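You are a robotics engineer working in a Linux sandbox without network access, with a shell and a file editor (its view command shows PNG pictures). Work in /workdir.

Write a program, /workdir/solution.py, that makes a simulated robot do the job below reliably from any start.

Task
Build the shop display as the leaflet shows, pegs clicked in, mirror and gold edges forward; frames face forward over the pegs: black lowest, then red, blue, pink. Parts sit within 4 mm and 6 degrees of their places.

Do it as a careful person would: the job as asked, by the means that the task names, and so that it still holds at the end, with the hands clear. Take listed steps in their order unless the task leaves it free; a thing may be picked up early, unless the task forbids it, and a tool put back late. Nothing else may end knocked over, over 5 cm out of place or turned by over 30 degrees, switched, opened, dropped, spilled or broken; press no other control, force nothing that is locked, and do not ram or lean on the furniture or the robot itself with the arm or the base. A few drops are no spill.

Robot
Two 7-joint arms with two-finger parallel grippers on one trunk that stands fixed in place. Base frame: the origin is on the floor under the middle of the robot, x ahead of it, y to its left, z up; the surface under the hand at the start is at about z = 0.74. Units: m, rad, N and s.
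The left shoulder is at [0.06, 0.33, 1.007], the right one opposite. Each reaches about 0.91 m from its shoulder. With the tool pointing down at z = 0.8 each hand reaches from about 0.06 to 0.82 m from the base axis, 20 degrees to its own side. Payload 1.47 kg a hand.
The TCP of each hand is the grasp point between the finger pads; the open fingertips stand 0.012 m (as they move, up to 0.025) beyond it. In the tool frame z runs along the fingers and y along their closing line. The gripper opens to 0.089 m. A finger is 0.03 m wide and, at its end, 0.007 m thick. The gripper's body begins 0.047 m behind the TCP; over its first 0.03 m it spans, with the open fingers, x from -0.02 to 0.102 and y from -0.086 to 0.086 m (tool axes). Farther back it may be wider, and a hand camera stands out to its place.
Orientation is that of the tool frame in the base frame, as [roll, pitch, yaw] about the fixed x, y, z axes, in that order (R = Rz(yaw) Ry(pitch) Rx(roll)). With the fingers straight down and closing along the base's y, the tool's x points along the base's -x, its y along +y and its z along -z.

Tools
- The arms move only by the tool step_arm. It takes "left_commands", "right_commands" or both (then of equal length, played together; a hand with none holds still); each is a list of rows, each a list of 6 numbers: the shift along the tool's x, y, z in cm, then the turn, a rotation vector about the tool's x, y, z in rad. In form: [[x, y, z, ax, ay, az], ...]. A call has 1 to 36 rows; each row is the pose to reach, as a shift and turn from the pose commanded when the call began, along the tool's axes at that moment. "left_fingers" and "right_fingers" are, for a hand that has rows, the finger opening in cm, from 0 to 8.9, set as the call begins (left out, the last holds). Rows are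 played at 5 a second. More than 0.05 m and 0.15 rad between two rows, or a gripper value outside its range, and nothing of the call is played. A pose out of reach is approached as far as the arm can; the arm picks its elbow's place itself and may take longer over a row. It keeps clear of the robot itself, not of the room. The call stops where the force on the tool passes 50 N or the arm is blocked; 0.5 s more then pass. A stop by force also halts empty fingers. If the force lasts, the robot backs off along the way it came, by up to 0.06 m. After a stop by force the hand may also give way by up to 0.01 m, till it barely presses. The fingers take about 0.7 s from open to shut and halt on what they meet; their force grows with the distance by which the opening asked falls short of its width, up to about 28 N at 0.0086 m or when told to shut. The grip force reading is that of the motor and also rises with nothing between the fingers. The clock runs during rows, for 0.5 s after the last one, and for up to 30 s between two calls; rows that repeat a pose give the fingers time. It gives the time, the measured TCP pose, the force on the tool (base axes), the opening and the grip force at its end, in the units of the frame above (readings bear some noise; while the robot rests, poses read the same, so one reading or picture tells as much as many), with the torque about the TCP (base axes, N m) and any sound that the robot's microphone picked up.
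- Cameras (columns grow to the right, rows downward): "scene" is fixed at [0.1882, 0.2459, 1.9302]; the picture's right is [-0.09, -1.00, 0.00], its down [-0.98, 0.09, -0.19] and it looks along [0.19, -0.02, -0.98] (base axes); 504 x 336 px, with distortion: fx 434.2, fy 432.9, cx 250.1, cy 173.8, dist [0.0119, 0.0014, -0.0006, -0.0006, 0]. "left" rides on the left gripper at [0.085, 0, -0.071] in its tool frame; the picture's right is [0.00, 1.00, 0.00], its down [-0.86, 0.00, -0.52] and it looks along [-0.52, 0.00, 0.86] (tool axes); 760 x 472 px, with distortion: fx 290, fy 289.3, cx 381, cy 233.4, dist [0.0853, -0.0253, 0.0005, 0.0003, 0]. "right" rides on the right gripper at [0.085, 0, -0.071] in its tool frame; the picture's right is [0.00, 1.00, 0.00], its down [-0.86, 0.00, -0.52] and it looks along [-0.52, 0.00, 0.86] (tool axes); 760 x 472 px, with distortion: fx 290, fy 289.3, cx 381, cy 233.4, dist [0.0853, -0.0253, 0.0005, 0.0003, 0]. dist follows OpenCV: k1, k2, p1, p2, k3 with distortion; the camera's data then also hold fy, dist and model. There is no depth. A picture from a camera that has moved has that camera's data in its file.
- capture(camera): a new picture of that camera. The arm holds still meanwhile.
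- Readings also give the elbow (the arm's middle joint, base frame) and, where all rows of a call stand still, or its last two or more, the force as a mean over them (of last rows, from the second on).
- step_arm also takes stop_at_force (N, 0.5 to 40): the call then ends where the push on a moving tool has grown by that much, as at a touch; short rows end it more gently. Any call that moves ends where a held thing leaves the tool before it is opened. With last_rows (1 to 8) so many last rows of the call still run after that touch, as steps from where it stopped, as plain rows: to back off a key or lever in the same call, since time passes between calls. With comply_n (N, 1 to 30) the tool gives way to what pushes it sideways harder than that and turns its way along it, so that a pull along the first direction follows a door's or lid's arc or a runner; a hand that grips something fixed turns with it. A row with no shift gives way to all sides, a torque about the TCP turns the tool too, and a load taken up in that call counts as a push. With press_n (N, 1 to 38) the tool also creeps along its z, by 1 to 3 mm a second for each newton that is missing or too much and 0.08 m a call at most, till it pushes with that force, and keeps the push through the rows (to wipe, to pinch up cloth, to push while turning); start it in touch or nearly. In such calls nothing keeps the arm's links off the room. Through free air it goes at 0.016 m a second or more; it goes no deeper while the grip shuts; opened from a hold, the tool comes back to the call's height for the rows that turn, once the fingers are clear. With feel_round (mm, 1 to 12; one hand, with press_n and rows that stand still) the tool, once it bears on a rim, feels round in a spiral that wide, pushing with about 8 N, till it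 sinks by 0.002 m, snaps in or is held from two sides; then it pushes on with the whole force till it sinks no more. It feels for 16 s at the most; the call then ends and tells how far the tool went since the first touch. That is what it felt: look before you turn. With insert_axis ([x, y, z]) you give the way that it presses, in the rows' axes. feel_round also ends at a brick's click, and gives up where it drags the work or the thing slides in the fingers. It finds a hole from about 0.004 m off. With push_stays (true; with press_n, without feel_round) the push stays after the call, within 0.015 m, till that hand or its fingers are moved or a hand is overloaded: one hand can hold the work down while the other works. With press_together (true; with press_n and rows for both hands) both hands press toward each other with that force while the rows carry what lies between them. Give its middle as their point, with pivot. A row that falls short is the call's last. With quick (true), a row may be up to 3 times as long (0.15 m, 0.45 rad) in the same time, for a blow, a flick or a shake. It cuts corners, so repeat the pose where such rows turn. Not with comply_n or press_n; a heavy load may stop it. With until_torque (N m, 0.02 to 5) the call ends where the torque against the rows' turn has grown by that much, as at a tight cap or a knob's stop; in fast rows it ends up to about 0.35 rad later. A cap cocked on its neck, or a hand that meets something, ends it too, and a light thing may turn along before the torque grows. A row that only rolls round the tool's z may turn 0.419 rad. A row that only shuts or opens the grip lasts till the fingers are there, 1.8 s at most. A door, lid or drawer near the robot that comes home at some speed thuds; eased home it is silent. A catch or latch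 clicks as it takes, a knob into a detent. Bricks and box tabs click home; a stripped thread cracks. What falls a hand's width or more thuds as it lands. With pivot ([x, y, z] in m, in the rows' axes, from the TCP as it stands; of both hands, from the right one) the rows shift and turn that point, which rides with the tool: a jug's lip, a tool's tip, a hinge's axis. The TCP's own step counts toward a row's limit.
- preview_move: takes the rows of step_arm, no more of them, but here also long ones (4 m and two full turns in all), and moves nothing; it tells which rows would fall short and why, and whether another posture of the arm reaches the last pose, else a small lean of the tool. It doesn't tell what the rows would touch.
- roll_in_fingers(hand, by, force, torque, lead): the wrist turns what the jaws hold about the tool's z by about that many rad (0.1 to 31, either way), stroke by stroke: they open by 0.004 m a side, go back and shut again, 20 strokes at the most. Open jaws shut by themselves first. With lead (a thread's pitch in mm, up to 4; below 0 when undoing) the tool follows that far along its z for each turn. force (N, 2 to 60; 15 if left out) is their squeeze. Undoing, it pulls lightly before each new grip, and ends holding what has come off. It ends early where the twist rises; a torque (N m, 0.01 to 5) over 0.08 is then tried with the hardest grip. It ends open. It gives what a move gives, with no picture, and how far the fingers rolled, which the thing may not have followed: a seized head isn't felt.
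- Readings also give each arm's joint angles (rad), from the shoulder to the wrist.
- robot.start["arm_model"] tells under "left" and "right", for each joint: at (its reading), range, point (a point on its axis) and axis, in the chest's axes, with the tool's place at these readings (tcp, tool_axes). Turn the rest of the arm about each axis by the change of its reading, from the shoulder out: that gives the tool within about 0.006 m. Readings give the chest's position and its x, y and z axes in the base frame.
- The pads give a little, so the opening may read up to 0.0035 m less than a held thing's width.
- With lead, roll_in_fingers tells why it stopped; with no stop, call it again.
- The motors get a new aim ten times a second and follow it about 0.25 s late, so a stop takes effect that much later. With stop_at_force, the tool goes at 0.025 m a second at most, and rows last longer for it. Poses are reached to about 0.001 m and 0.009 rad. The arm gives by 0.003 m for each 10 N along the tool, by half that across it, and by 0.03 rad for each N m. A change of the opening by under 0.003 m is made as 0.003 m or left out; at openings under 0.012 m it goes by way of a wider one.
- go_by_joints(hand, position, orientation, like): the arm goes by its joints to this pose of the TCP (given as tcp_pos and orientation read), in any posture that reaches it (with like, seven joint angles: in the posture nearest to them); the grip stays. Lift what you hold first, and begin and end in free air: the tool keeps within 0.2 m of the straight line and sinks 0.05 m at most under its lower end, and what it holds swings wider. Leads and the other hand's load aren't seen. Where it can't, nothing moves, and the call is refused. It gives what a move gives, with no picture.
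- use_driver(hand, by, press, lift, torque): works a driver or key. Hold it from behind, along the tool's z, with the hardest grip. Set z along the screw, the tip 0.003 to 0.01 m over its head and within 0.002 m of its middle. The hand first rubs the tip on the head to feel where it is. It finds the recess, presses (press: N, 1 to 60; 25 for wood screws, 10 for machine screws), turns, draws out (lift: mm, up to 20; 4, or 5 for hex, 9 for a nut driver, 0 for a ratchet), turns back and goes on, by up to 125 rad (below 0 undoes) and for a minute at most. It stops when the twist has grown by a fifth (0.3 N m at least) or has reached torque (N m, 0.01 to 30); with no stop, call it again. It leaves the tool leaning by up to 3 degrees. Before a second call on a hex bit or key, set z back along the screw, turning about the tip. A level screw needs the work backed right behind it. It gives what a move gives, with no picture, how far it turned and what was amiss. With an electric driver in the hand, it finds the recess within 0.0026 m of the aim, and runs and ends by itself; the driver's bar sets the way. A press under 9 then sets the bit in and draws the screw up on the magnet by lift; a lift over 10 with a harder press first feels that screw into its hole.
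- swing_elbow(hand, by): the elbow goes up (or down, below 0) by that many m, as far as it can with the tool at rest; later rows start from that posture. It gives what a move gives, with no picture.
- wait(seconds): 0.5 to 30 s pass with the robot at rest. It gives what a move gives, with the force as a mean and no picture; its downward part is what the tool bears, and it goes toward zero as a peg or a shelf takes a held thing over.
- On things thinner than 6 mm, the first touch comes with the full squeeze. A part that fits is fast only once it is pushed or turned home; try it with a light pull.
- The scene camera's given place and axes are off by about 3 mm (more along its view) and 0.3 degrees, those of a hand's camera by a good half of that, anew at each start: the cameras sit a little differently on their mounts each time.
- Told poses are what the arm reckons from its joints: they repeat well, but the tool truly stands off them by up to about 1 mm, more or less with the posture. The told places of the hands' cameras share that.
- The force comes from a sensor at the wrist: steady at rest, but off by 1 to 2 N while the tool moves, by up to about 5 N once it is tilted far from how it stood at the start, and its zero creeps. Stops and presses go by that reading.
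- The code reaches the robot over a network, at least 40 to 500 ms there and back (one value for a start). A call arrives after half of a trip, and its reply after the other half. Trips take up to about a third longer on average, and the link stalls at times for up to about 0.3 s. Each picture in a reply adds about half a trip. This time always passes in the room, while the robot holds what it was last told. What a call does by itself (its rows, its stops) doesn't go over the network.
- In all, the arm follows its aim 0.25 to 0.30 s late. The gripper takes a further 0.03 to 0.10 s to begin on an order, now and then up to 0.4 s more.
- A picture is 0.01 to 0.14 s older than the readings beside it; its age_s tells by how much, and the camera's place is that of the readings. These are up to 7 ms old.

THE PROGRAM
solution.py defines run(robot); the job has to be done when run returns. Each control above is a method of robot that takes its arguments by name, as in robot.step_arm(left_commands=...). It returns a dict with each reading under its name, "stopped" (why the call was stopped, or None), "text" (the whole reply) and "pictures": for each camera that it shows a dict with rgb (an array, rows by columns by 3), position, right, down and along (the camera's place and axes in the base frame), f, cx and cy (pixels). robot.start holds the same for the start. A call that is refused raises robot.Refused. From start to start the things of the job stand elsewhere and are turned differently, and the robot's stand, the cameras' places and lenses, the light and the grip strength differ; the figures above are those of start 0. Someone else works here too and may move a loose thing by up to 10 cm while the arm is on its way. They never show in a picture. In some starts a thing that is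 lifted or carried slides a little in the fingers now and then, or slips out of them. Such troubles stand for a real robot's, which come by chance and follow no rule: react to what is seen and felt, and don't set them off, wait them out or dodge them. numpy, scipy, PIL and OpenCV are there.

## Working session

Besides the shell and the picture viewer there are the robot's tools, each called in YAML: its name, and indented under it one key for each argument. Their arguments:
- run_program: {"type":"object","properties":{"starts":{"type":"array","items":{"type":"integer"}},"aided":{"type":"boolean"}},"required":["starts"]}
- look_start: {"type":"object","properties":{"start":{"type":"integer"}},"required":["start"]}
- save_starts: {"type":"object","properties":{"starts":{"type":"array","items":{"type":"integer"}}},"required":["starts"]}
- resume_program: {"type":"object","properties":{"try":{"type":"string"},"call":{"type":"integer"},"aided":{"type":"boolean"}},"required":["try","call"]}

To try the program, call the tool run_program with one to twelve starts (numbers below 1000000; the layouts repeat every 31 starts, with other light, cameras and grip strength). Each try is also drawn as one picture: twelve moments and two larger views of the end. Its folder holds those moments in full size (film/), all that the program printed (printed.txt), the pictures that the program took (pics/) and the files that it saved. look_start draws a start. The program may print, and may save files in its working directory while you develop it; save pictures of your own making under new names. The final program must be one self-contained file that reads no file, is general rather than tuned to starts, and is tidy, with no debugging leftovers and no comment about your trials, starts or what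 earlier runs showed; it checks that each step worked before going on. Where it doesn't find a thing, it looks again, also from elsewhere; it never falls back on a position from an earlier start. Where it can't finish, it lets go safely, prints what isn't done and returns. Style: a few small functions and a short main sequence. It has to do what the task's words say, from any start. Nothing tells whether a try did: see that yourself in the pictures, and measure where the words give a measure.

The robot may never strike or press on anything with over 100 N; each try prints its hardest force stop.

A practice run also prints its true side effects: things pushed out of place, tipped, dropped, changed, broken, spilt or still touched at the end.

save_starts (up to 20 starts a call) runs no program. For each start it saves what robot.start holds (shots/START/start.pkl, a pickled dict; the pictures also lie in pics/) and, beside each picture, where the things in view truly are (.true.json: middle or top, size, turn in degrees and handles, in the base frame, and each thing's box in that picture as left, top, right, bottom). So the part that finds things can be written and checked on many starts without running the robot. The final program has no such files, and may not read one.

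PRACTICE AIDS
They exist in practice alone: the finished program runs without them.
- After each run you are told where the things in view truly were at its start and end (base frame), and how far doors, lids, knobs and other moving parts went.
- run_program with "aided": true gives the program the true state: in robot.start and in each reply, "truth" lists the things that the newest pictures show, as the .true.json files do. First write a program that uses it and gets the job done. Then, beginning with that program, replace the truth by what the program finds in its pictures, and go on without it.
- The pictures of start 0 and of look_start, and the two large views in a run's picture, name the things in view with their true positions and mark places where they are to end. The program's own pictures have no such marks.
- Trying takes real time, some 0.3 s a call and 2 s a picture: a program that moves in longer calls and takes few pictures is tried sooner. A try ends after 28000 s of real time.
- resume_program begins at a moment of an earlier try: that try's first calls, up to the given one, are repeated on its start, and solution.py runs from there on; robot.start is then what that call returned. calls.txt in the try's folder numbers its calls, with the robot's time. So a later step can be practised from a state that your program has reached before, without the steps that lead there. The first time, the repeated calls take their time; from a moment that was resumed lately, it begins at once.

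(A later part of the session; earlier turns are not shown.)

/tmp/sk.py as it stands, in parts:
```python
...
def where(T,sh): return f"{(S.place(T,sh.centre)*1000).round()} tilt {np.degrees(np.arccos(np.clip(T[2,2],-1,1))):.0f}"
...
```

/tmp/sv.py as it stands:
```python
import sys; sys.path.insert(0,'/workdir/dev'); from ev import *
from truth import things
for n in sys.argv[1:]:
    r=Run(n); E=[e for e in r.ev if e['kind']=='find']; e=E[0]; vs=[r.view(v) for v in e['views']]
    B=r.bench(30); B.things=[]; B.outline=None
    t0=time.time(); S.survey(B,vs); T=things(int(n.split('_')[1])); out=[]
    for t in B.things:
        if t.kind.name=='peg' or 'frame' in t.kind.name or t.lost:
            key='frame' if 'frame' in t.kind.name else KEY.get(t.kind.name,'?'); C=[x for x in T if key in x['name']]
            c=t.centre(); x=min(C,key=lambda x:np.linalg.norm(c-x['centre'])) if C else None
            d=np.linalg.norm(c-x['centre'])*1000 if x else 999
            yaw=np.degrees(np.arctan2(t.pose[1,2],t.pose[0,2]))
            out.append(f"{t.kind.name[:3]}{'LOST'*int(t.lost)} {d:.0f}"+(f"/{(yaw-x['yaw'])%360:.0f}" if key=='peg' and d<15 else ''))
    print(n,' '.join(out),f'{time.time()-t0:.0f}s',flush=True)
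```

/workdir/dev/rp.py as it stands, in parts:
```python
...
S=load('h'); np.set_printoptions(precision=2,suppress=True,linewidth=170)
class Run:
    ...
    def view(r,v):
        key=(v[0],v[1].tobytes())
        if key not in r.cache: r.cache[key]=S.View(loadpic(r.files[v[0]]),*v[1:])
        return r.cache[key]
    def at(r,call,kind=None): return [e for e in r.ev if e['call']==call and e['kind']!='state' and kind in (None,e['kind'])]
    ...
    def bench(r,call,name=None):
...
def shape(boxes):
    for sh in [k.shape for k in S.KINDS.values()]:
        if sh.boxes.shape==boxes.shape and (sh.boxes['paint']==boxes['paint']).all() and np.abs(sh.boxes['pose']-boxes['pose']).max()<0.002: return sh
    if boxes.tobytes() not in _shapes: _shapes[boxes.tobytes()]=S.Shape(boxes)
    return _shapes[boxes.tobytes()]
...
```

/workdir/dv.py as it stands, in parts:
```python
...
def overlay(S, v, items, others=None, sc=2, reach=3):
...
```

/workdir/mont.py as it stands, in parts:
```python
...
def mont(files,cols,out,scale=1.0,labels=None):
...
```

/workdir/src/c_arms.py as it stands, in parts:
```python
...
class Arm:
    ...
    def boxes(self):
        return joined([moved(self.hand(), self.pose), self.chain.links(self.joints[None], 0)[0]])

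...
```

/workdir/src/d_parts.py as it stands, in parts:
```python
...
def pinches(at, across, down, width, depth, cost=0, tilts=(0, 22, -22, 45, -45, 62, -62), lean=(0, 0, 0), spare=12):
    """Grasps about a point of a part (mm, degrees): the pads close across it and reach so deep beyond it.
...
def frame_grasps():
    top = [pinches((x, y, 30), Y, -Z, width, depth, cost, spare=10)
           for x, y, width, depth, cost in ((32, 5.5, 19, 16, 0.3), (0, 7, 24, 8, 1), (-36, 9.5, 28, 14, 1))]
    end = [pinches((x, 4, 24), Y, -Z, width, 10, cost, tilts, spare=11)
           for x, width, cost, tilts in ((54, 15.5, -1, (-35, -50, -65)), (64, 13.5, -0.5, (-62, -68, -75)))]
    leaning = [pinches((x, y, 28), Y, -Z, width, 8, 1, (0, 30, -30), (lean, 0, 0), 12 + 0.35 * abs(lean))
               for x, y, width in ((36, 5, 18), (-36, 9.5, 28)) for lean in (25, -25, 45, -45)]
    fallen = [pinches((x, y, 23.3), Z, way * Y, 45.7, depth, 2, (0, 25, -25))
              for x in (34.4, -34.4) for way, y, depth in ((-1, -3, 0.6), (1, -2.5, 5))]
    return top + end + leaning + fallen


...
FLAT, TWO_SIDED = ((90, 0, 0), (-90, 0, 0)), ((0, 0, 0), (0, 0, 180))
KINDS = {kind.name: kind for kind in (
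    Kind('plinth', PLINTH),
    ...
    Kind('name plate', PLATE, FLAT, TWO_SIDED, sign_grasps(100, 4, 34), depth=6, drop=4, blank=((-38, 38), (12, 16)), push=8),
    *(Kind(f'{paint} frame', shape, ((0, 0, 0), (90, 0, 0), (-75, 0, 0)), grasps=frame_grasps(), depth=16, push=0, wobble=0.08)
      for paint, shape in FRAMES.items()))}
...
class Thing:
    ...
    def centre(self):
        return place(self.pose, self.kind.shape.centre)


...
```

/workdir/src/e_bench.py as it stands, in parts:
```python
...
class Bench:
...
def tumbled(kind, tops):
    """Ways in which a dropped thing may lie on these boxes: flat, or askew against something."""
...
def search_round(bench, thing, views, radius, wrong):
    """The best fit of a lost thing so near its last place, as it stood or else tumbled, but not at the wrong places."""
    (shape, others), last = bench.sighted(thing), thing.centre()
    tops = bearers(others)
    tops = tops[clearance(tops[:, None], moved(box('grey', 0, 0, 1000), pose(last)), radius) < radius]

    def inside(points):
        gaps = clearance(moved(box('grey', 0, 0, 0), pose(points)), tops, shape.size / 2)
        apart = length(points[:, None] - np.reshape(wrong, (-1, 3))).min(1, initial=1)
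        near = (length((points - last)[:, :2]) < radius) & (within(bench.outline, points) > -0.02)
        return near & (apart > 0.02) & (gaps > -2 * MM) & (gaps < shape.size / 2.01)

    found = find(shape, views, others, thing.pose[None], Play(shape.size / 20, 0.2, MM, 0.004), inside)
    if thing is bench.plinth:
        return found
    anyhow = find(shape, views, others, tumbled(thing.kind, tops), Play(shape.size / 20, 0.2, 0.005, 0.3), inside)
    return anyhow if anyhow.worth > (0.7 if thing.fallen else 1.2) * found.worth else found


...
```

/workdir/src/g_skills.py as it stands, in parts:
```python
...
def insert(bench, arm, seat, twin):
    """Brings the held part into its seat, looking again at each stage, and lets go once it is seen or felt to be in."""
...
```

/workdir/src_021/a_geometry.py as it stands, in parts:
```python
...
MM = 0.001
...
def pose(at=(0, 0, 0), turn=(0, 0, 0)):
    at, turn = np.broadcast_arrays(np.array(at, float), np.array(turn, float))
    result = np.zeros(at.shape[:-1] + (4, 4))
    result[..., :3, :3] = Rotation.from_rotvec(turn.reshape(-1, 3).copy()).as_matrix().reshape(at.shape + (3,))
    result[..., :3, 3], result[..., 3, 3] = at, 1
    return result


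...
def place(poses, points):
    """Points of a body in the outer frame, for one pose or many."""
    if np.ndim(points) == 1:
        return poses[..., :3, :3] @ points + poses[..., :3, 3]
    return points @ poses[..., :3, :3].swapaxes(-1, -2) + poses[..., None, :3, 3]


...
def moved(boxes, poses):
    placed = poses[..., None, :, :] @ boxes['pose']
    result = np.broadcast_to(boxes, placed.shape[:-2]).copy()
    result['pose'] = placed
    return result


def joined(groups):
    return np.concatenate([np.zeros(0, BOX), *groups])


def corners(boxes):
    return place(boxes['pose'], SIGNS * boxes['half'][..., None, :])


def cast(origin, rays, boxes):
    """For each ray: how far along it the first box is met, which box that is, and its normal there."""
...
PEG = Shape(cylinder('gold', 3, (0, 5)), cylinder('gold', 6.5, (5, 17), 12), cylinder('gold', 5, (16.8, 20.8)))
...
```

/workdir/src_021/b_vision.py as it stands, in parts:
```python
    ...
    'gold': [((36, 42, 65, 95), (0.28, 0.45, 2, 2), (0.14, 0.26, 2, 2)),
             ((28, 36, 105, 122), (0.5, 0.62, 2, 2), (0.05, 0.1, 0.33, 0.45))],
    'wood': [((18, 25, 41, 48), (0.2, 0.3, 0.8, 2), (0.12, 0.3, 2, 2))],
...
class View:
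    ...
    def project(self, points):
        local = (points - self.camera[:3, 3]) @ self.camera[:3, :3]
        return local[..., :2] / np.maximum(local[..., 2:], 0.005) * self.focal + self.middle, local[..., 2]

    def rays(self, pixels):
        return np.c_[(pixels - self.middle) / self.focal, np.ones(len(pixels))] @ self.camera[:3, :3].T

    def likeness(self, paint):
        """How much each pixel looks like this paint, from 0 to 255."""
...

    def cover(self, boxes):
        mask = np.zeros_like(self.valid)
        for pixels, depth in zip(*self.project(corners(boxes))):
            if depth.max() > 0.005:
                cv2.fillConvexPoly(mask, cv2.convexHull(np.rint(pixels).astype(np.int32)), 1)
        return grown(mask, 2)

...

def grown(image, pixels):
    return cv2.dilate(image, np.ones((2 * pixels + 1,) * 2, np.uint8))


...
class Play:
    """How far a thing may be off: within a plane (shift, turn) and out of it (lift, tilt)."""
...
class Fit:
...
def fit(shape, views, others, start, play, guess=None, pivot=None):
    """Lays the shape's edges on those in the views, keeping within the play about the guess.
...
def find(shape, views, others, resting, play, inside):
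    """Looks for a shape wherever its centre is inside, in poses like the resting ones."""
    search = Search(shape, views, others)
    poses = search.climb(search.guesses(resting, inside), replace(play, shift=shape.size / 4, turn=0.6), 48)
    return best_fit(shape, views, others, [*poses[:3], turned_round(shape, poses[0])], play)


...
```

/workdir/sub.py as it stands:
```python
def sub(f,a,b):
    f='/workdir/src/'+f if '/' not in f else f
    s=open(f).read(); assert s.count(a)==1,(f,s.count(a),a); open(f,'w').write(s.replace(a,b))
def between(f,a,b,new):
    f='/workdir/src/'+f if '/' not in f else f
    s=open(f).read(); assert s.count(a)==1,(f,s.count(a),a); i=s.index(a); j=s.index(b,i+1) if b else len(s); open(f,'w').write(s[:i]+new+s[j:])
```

View /workdir/view/a.png

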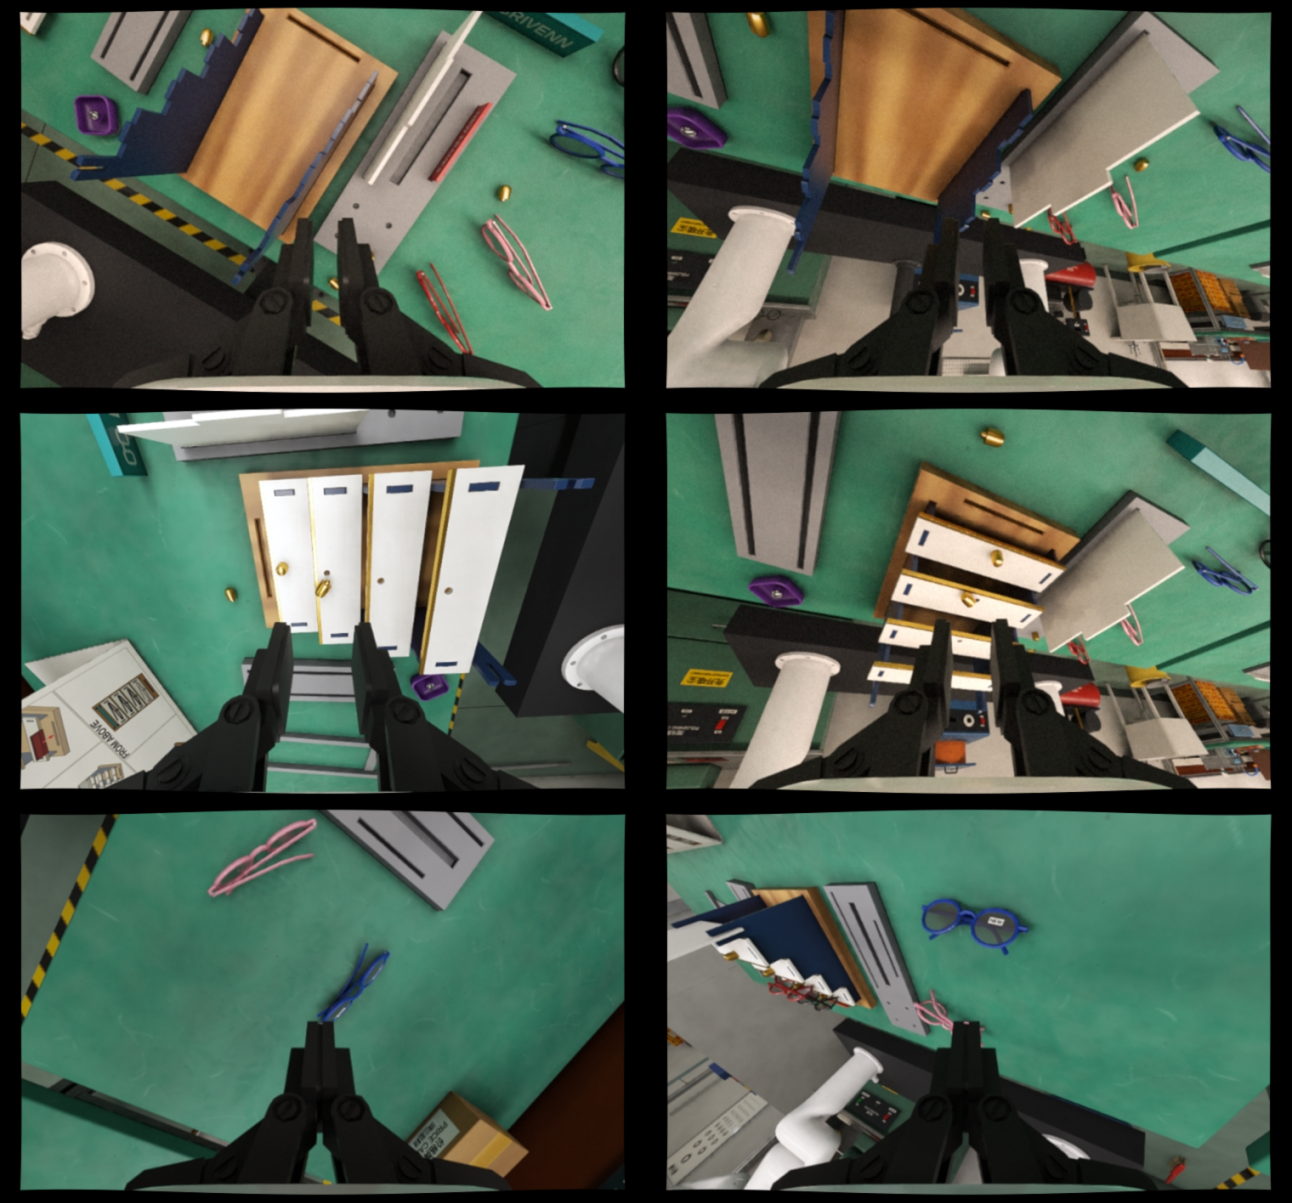

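```bash
cd /workdir && cat > /tmp/e3.py <<'E'
from sub import *
between('b_vision.py', "    def cover(self", "def grown(", '''    def cover(self, boxes, shown=True):
        """The pixels of these boxes, or of those that are to be shown as far as higher ones leave them in sight."""
        mask, points = np.zeros_like(self.valid), corners(boxes)
        (pixels, depths), shown = self.project(points), np.broadcast_to(shown, len(boxes))
        for k in np.argsort(points[..., 2].max(1)):
            if depths[k].max() > 0.005:
                cv2.fillConvexPoly(mask, cv2.convexHull(np.rint(pixels[k]).astype(np.int32)), int(shown[k]))
        return grown(mask, 2)

    def evidence(self, paints, others):
        """Likeness to each paint, without the pixels that the robot and other things account for."""
        told = np.maximum(self.cover(self.robot_boxes) * 255, grown(255 - grown(255 - self.likeness('black'), 9), 9) * ('black' in paints))
        for paint in set(others['paint']):
            shown = others['paint'] == paint
            told = np.maximum(told, (self.cover(others, shown) if paint == 'wood' else self.cover(others[shown])) * self.likeness(paint))
        return np.array([cv2.subtract(self.likeness(paint), grown(told, 1)) for paint in paints])


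''')
sub('e_bench.py', """    found = find(shape, views, others, thing.pose[None], Play(shape.size / 20, 0.2, MM, 0.004), inside)
    if thing is bench.plinth:
        return found
    anyhow = find(shape, views, others, tumbled(thing.kind, tops), Play(shape.size / 20, 0.2, 0.005, 0.3), inside)
    return anyhow if anyhow.worth > (0.7 if thing.fallen else 1.2) * found.worth else found
""", """    level, free = Play(shape.size / 20, 0.2, MM, 0.004), Play(shape.size / 20, 0.2, 0.005, 0.3)
    fits = [fit(shape, views, others, thing.pose, level), find(shape, views, others, thing.pose[None], level, inside)]
    fits += [find(shape, views, others, tumbled(thing.kind, tops), free, inside) for _ in range(8 * (thing is not bench.plinth))]
    return max(fits, key=lambda found: found.worth * inside(place(found.pose[None], shape.centre))[0])
""")
sub('d_parts.py', "((0, 0, 0), (90, 0, 0), (-75, 0, 0)), grasps=frame_grasps()", "FRAME_LIES, grasps=frame_grasps()")
sub('d_parts.py', "KINDS = {kind", "FRAME_LIES = [(turn, 0, 0) for turn in (0, 90, -75, -110, -147)]\nKINDS = {kind")
sub('d_parts.py', """    fallen = [pinches((x, y, 23.3), Z, way * Y, 45.7, depth, 2, (0, 25, -25))
              for x in (34.4, -34.4) for way, y, depth in ((-1, -3, 0.6), (1, -2.5, 5))]
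    return top + end + leaning + fallen
""", """    flat = [pinches((x, y, 23.3), Z, way * Y, 45.7, depth, 2, (0, 25, -25), (lean, 0, 0))
            for x in (34.4, -34.4) for way, y, depth, lean in ((-1, -3, 0.6, 0), (1, -2.5, 5, 0), (1, -2.5, 4, 20))]
    foot = [pinches((x, -2, 5), Y, Z, 5, 6, 2, (0, 25, -25), (lean, 0, 0), 16) for x in (28, -28) for lean in (0, -25)]
    return top + end + leaning + flat + foot
""")
E
python /tmp/e3.py; export OMP_NUM_THREADS=1; (python /tmp/sk.py 021_22 021_13  > /tmp/a.txt 2>&1 & python /tmp/sk.py 021_0 021_4 020_0 > /tmp/b.txt 2>&1; wait); cat /tmp/a.txt /tmp/b.txt | sed -E 's/array//g; s/\. +/ /g; s/\.\]/]/g' | cut -c1-200
```

```text
021_22 # 72 side panel last [446 50 827] tilt 3 fallen True
   76 find 2 old [343 58 818] tilt 8 0.44 | new [344 55 837] tilt 12 0.42/308 2.9s | true (([446.,  50., 829]), 3)
   80 refit 2 old [347 57 817] tilt 8 0.05 | new [360 58 842] tilt 11 0.07/312 0.2s | true (([446.,  50., 829]), 3)
   100 find 8 old [448 52 830] tilt 3 0.56 | new [448 52 830] tilt 3 0.57/598 6.6s | true (([446.,  50., 829]), 3)
   104 refit 2 old [446 50 827] tilt 3 0.56 | new [446 50 827] tilt 3 0.56/292 0.1s | true (([446.,  50., 829]), 3)
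021_22 # 267 peg last [505 263 746] tilt 90 fallen False
   271 find 2 old [504 263 745] tilt 90 0.76 | new [504 263 745] tilt 93 0.79/407 1.5s | true (([505., 264., 746]), 90)
   275 refit 2 old [505 264 746] tilt 90 0.66 | new [505 264 746] tilt 90 0.68/379 0.1s | true (([505., 264., 746]), 90)
021_22 # 352 peg last [497 135 814] tilt 20 fallen True
   358 find 2 old [465 26 827] tilt 116 0.18 | new [497 141 818] tilt 23 0.49/224 1.3s | true (([498., 141., 822]), 90)
   362 refit 2 old [466 29 828] tilt 108 0.10 | new [496 139 815] tilt 31 0.39/223 0.1s | true (([498., 141., 822]), 90)
   382 find 8 old [288 34 872] tilt 100 0.57 | new [371 -61 761] tilt 8 0.49/537 3.3s | true (([498., 141., 822]), 90)
   386 refit 2 old [314 41 875] tilt 68 0.19 | new [369 -64 759] tilt 4 0.46/175 0.1s | true (([498., 141., 822]), 90)
   390 find 2 old [282 156 794] tilt 53 0.50 | new [500 137 814] tilt 20 0.40/134 1.5s | true (([498., 141., 822]), 90)
021_13 # 25 side panel last [565 306 815] tilt 0 fallen True
   33 find 2 old [735 313 829] tilt 2 0.51 | new [566 307 818] tilt 0 0.73/223 3.2s | true (([565., 307., 819]), 0)
   37 refit 2 old [713 307 828] tilt 17 0.09 | new [566 309 819] tilt 0 0.73/225 0.2s | true (([565., 307., 819]), 0)
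   56 find 8 old [566 307 815] tilt 1 0.72 | new [566 307 815] tilt 1 0.72/625 6.8s | true (([565., 307., 819]), 0)
   60 refit 2 old [566 307 819] tilt 0 0.80 | new [566 307 819] tilt 0 0.80/249 0.1s | true (([565., 307., 819]), 0)
021_13 # 400 peg last [ 682 -304 747] tilt 91 fallen True
   404 find 2 old [ 686 -326 745] tilt 53 0.68 | new [ 686 -326 746] tilt 78 0.69/369 1.7s | true (([604., 125., 849]), 0)
   408 refit 2 old [ 687 -326 745] tilt 62 0.55 | new [ 686 -325 747] tilt 90 0.68/315 0.1s | true (([604., 125., 849]), 0)
021_0 # 549 blue frame last [ 550 -183 766] tilt 10 fallen True
   553 find 2 old [ 598 -186 755] tilt 7 0.37 | new [ 597 -188 757] tilt 147 0.70/564 2.3s | true (([ 604., -190.,  760]), 146)
   557 refit 2 old [ 596 -188 755] tilt 31 0.45 | new [ 596 -188 755] tilt 147 0.55/675 0.2s | true (([ 604., -190.,  760]), 146)
021_0 # 568 blue frame last [ 592 -190 762] tilt 35 fallen True
   572 find 2 old [ 608 -192 754] tilt 20 0.42 | new [ 591 -190 758] tilt 148 0.67/608 2.1s | true (([ 598., -190.,  760]), 147)
   576 refit 2 old [ 609 -191 767] tilt 31 0.34 | new [ 591 -189 755] tilt 147 0.60/535 0.1s | true (([ 598., -190.,  760]), 147)
021_0 # 584 blue frame last [ 609 -195 766] tilt 27 fallen True
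   588 find 2 old [ 586 -183 749] tilt 92 0.65 | new [ 586 -183 749] tilt 92 0.65/734 2.1s | true (([ 587., -185.,  756]), 90)
   592 refit 2 old [ 587 -183 749] tilt 92 0.61 | new [ 587 -183 749] tilt 92 0.61/770 0.1s | true (([ 587., -185.,  756]), 90)
021_4 # 147 side panel last [511 401 836] tilt 0 fallen True
   151 find 2 old [506 433 822] tilt 27 0.83 | new [506 433 823] tilt 27 0.83/250 2.6s | true (([506., 433., 823]), 26)
   155 refit 2 old [506 433 823] tilt 27 0.85 | new [506 433 823] tilt 27 0.85/265 0.1s | true (([506., 433., 823]), 26)
020_0 # 184 peg last [417 205 790] tilt 21 fallen True
   188 find 2 old [267 174 771] tilt 30 0.61 | new [417 203 792] tilt 21 0.56/222 1.7s | true (([418., 203., 794]), 90)
   192 refit 2 old [254 199 772] tilt 145 0.11 | new [414 201 791] tilt 16 0.38/122 0.2s | true (([418., 203., 794]), 90)
   211 find 8 old [290 -27 879] tilt 123 0.59 | new [418 202 791] tilt 21 0.48/510 3.4s | true (([418., 203., 794]), 90)
   215 refit 2 old [290 -27 879] tilt 123 0.00 | new [417 201 790] tilt 32 0.41/163 0.2s | true (([418., 203., 794]), 90)
   219 find 2 old [257 329 911] tilt 24 0.29 | new [416 205 797] tilt 6 0.53/307 1.8s | true (([418., 203., 794]), 90)
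020_0 # 248 peg last [343 178 746] tilt 90 fallen False
   252 find 2 old [322 241 749] tilt 90 0.66 | new [321 242 748] tilt 90 0.68/421 1.6s | true (([344., 310., 746]), 90)
   256 refit 2 old [321 241 749] tilt 90 0.68 | new [321 241 747] tilt 90 0.69/355 0.2s | true (([321., 241., 747]), 90)
020_0 # 392 peg last [417 205 790] tilt 21 fallen True
   396 find 2 old [319 111 750] tilt 68 0.74 | new [319 112 750] tilt 79 0.73/466 2.2s | true (([318., 110., 747]), 90)
   400 refit 2 old [317 110 747] tilt 82 0.74 | new [318 110 747] tilt 90 0.71/402 0.2s | true (([318., 110., 747]), 90)
020_0 # 408 header last [313 24 760] tilt 0 fallen True
   412 find 2 old [331 23 757] tilt 122 0.84 | new [332 22 752] tilt 74 0.68/94 2.2s | true (([330.,  22., 756]), 57)
   416 refit 2 old [330 22 756] tilt 122 0.89 | new [331 22 755] tilt 63 0.82/93 0.1s | true (([330.,  22., 756]), 57)
```

```bash
cd /workdir && cat > /tmp/v2.py <<'E'
import sys; sys.path.insert(0,'/workdir/dev')
from rp import *
ims=[]
for name,c0,call in (('021_22',352,358),('020_0',184,188),('021_22',352,386)):
    r=Run(name); e=[x for x in r.at(call) if x['kind'] in('find','refit')][0]; B=r.bench(c0,'seek'); t=[t for t in B.things if t.kind.name=='peg' and t.lost][0]
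    print([ (p.centre()*1000).round() for p in B.things if p.kind.name=='peg'])
    views=[r.view(v) for v in e['views']]
    g=S.search_round(B,t,views,0.16,[]) if call!=386 else S.Fit(e['result']['pose']@S.pose([0,0,0]))
    if call==386: g.pose=S.pose([0.369,-0.064,0.749])
    others=B.boxes(t)
    for v in views:
        px=v.project(S.place(g.pose,S.PEG.centre))[0].astype(int); sl=np.s_[max(0,px[1]-30):px[1]+30,max(0,px[0]-30):px[0]+30]
        up=lambda im:cv2.resize(im[sl],(300,300),interpolation=cv2.INTER_CUBIC)
        o=overlay(S,v,[(S.PEG,g.pose)],others,5)[::-1,::-1][max(0,px[1]-30)*5:(px[1]+30)*5,max(0,px[0]-30)*5:(px[0]+30)*5]
        ims+=[cv2.resize(o.copy(),(300,300)),cv2.cvtColor(up(v.evidence(['gold'],others)[0]),cv2.COLOR_GRAY2BGR)]
mont(ims,4,'view/a.png')
E
OMP_NUM_THREADS=1 python /tmp/v2.py
```

```text
[array([497., 135., 814.]), array([630., 174., 746.]), array([544., 126., 792.]), array([955., 848., 746.])]
[array([343., 178., 746.]), array([344., 311., 746.]), array([417., 205., 790.]), array([728., -33., 746.])]
[array([497., 135., 814.]), array([630., 174., 746.]), array([544., 126., 792.]), array([955., 848., 746.])]
```

View /workdir/view/a.png

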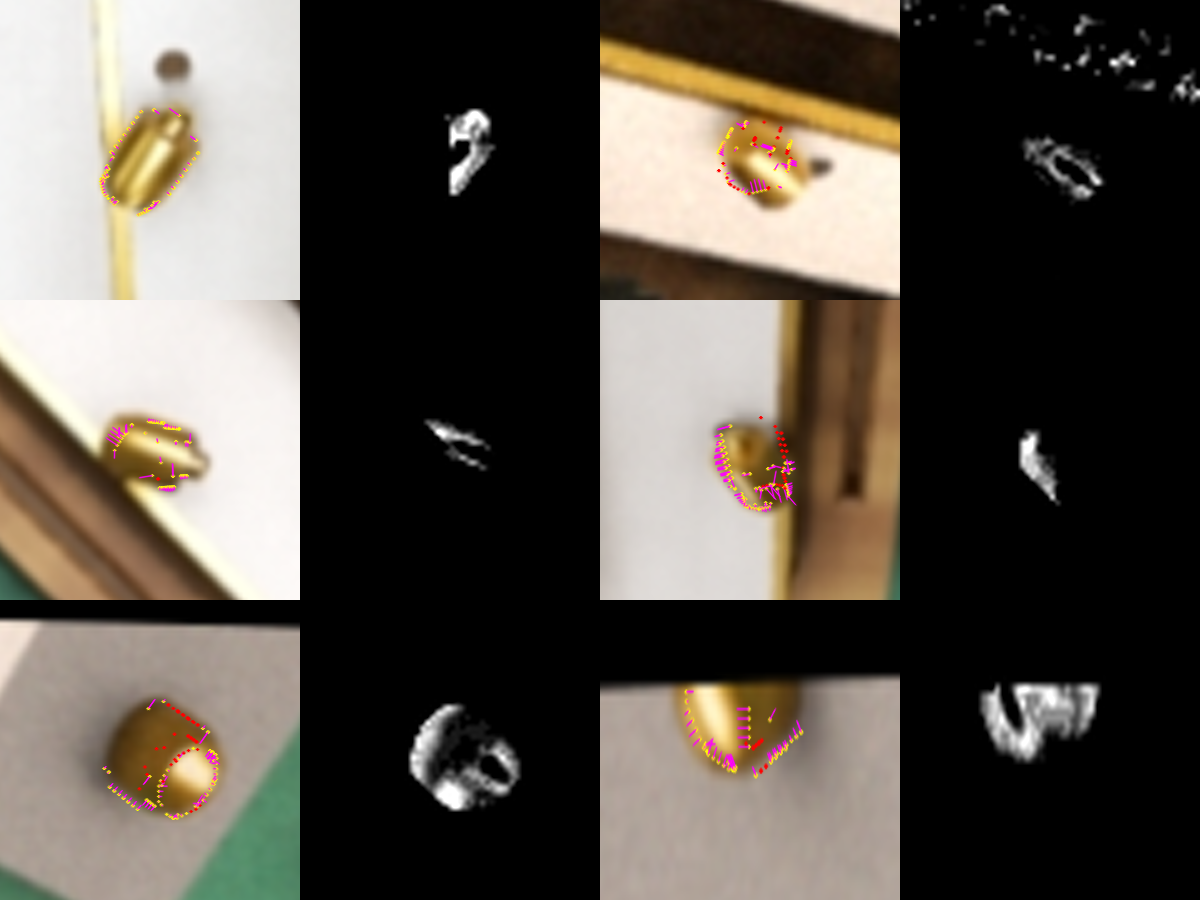

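```bash
cd /workdir && cat > /tmp/pc.py <<'E'
import sys; sys.path.insert(0,'/workdir/dev')
from rp import *
import pickle
D={}
for name in sorted(glob.glob('/workdir/runs/021_start*')):
    r=Run(name.split('/')[-1]); G=[];W=[];T=[]
    evs=[e for e in r.ev if e['kind']=='refit' and e['names'] in('header','name plate','mirror') and len(e['views'])>=1][-8:]
    for e in evs:
        for v in e['views'][-1:]:
            V=r.view(v); o=S.joined([e['others'],V.robot_boxes,S.moved(e['boxes'],e['result']['pose'])]); 
            px=np.random.default_rng(0).integers(0,[760,472],(40000,2)); px=px[V.valid[px[:,1],px[:,0]]>0]
            near=o[np.linalg.norm(o['pose'][:,:3,3]-V.camera[:3,3],axis=1)<0.45]; near=near[~np.isin(near['paint'],['red','blue','pink'])]
            lab=[]
            for d in ((0,0),(2,0),(-2,0),(0,2),(0,-2)):
                far,k,_=S.cast(V.camera[:3,3],V.rays(px+d),near); b=near[k]
                lab.append(np.where(np.isinf(far),0,np.where((b['paint']=='gold')&(b['half'].max(1)<0.01)&(b['pose'][:,2,3]>0.78),1,np.where(b['paint']=='wood',2,0))))
            lab=np.array(lab); hs=V.hsv[px[:,1],px[:,0]]/256*[360,1,V.gain]
            G.append(hs[(lab==1).all(0)]); W.append(hs[(lab==2).all(0)])
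    if G:
        G=np.concatenate(G); W=np.concatenate(W); D[name]=(G,W)
        q=lambda A:' '.join(str(np.percentile(A[:,k],[10,50,90]).round(2 if k else 0)) for k in range(3)) if len(A) else ''
        print(name[-7:],len(G),'peg',q(G),'| wood',q(W))
pickle.dump(D,open('/tmp/pc.pkl','wb'))
im=np.zeros((400,1200,3),np.uint8)
for G,W in D.values():
    for A,c in ((W[::20],(60,60,255)),(G,(0,255,255))):
        for h,s,v in A:
            cv2.circle(im,(int(h*8),int(400-s*400)),1,c,-1); cv2.circle(im,(600+int(h*8),int(400-v*330)),1,c,-1)
for h in range(0,75,10):
    for o in (0,600): cv2.line(im,(o+h*8,0),(o+h*8,400),(90,90,90))
cv2.imwrite('view/a.png',im)
E
OMP_NUM_THREADS=1 python /tmp/pc.py
```

```text
_start0 651 peg [35. 38. 42.] [0.45 0.73 0.79] [0.42 0.59 0.83] | wood [25. 31. 44.] [0.43 0.61 0.68] [0.17 0.32 0.64]
_start1 191 peg [34. 38. 45.] [0.48 0.77 0.87] [0.26 0.4  0.77] | wood [ 8. 31. 46.] [0.46 0.59 0.78] [0.1  0.28 0.66]
start13 400 peg [35. 41. 45.] [0.37 0.73 0.82] [0.38 0.65 0.82] | wood [27. 30. 35.] [0.51 0.59 0.64] [0.17 0.4  0.59]
start17 164 peg [38. 41. 46.] [0.43 0.74 0.81] [0.42 0.63 0.83] | wood [28. 32. 49.] [0.46 0.6  0.67] [0.17 0.39 0.74]
start18 327 peg [32. 38. 44.] [0.45 0.74 0.84] [0.39 0.68 0.84] | wood [22. 30. 38.] [0.5  0.62 0.69] [0.17 0.38 0.66]
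start21 235 peg [39. 42. 46.] [0.4  0.67 0.75] [0.4  0.58 0.76] | wood [28. 32. 41.] [0.4  0.54 0.62] [0.14 0.35 0.72]
_start3 181 peg [38. 42. 51.] [0.26 0.65 0.77] [0.53 0.77 1.03] | wood [28. 32. 37.] [0.46 0.63 0.67] [0.2  0.35 0.59]
_start4 731 peg [37. 41. 46.] [0.51 0.75 0.8 ] [0.41 0.61 0.8 ] | wood [27. 31. 42.] [0.48 0.58 0.69] [0.1  0.42 0.77]
_start5 465 peg [37. 39. 45.] [0.44 0.74 0.88] [0.36 0.59 0.82] | wood [17. 32. 52.] [0.5  0.68 0.8 ] [0.1  0.3  0.66]
_start8 236 peg [34. 39. 45.] [0.44 0.73 0.83] [0.36 0.48 0.75] | wood [18. 31. 52.] [0.41 0.59 0.67] [0.14 0.31 0.63]
_start9 234 peg [34. 39. 48.] [0.34 0.72 0.81] [0.41 0.53 0.78] | wood [15. 34. 52.] [0.39 0.59 0.69] [0.17 0.35 0.68]
```

View /workdir/view/a.png

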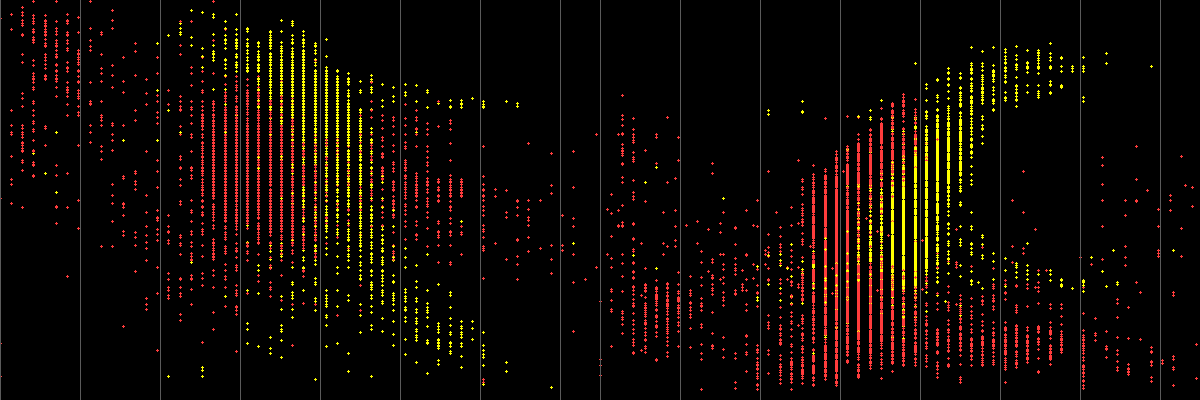

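```bash
cd /workdir && python - <<'E'
from sub import *
sub('b_vision.py', """             ((28, 36, 105, 122), (0.5, 0.62, 2, 2), (0.05, 0.1, 0.33, 0.45))],""", """             ((28, 34, 65, 95), (0.58, 0.7, 2, 2), (0.14, 0.26, 2, 2)),
             ((28, 36, 105, 122), (0.5, 0.62, 2, 2), (0.05, 0.1, 0.33, 0.45))],""")
E
cat dev/sv.py; export OMP_NUM_THREADS=1; (python /tmp/sk.py 021_22  > /tmp/a.txt 2>&1 & python /tmp/sk.py 020_0 > /tmp/b.txt 2>&1; wait); cat /tmp/a.txt /tmp/b.txt | sed -E 's/array//g; s/\. +/ /g; s/\.\]/]/g; s/old.*\| new//' | grep -A5 peg | cut -c1-200
```

```text
import sys; sys.path.insert(0,'/workdir')
from dv import *; from truth import things; import time,pickle
S=load('e'); np.set_printoptions(precision=1,suppress=True,linewidth=170); cv2.setNumThreads(1)
for s in map(int,sys.argv[1:]):
    class R: start=pickle.load(open(f'/workdir/shots/{s}/start.pkl','rb'))
    V,_=survey_views(S,s); TT=[true_pose(S,t) for t in things(s)]; B=S.Bench(R); t0=time.time(); S.survey(B,V); line=f'{s:2d}'
    for t in B.things:
        key=[k for k in('plinth','side','shelf','mirror','header','plate','frame','peg') if k in t.kind.name and 'rack' not in t.kind.name]; c=t.kind.shape.centre*(key!=['frame'])
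        if t.lost: line+=f' | {t.kind.name} LOST'; continue
        C=[T for kk,_,T in TT if [kk]==key]
        if C:
            T=min(C,key=lambda T:np.linalg.norm(S.place(T,c)-S.place(t.pose,c))); d=np.linalg.norm(S.place(T,c)-S.place(t.pose,c))*1000
            a=np.degrees(np.arccos(np.clip(T[:3,2]@t.pose[:3,2],-1,1))) if key==['peg'] else min(np.degrees(S.offset(T@w,t.pose)[1]) for w in t.kind.twins)
            if (d>4 or a>(15 if key==['peg'] else 3)) and not(key==['peg'] and d>25): line+=f' | {t.kind.name} {d:.0f}/{a:.0f}'
    print(line,f'{time.time()-t0:.0f}s',flush=True)
    pickle.dump((B.outline,[(t.kind.name,t.pose,t.lost) for t in B.things]),open(f'/workdir/view/sv{s}.pkl','wb'))
021_22 # 267 peg last [505 263 746] tilt 90 fallen False
   271 find 2  [503 263 744] tilt 90 0.78/401 1.7s | true (([505., 264., 746]), 90)
   275 refit 2  [505 264 746] tilt 90 0.68/380 0.2s | true (([505., 264., 746]), 90)
021_22 # 352 peg last [497 135 814] tilt 20 fallen True
   358 find 2  [499 142 821] tilt 69 0.70/262 1.7s | true (([498., 141., 822]), 90)
   362 refit 2  [497 139 821] tilt 90 0.64/298 0.2s | true (([498., 141., 822]), 90)
   382 find 8  [372 -63 761] tilt 2 0.56/534 5.1s | true (([498., 141., 822]), 90)
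   386 refit 2  [370 -65 759] tilt 3 0.62/188 0.2s | true (([498., 141., 822]), 90)
   390 find 2  [500 139 814] tilt 20 0.44/135 1.8s | true (([498., 141., 822]), 90)
020_0 # 184 peg last [417 205 790] tilt 21 fallen True
   188 find 2  [418 203 792] tilt 21 0.58/223 1.7s | true (([418., 203., 794]), 90)
   192 refit 2  [414 206 794] tilt 52 0.53/131 0.2s | true (([418., 203., 794]), 90)
   211 find 8  [418 202 791] tilt 21 0.54/515 5.2s | true (([418., 203., 794]), 90)
   215 refit 2  [415 203 790] tilt 37 0.68/162 0.2s | true (([418., 203., 794]), 90)
   219 find 2  [418 205 792] tilt 38 0.63/242 1.9s | true (([418., 203., 794]), 90)
020_0 # 248 peg last [343 178 746] tilt 90 fallen False
   252 find 2  [323 241 753] tilt 106 0.69/422 2.6s | true (([344., 310., 746]), 90)
   256 refit 2  [321 241 747] tilt 90 0.68/356 0.2s | true (([321., 241., 747]), 90)
020_0 # 392 peg last [417 205 790] tilt 21 fallen True
   396 find 2  [319 112 750] tilt 70 0.75/364 2.2s | true (([318., 110., 747]), 90)
   400 refit 2  [317 110 747] tilt 90 0.70/398 0.2s | true (([318., 110., 747]), 90)
020_0 # 408 header last [313 24 760] tilt 0 fallen True
   412 find 2  [332 22 752] tilt 106 0.68/94 3.0s | true (([330.,  22., 756]), 57)
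   416 refit 2  [331 22 755] tilt 63 0.82/93 0.2s | true (([330.,  22., 756]), 57)
```

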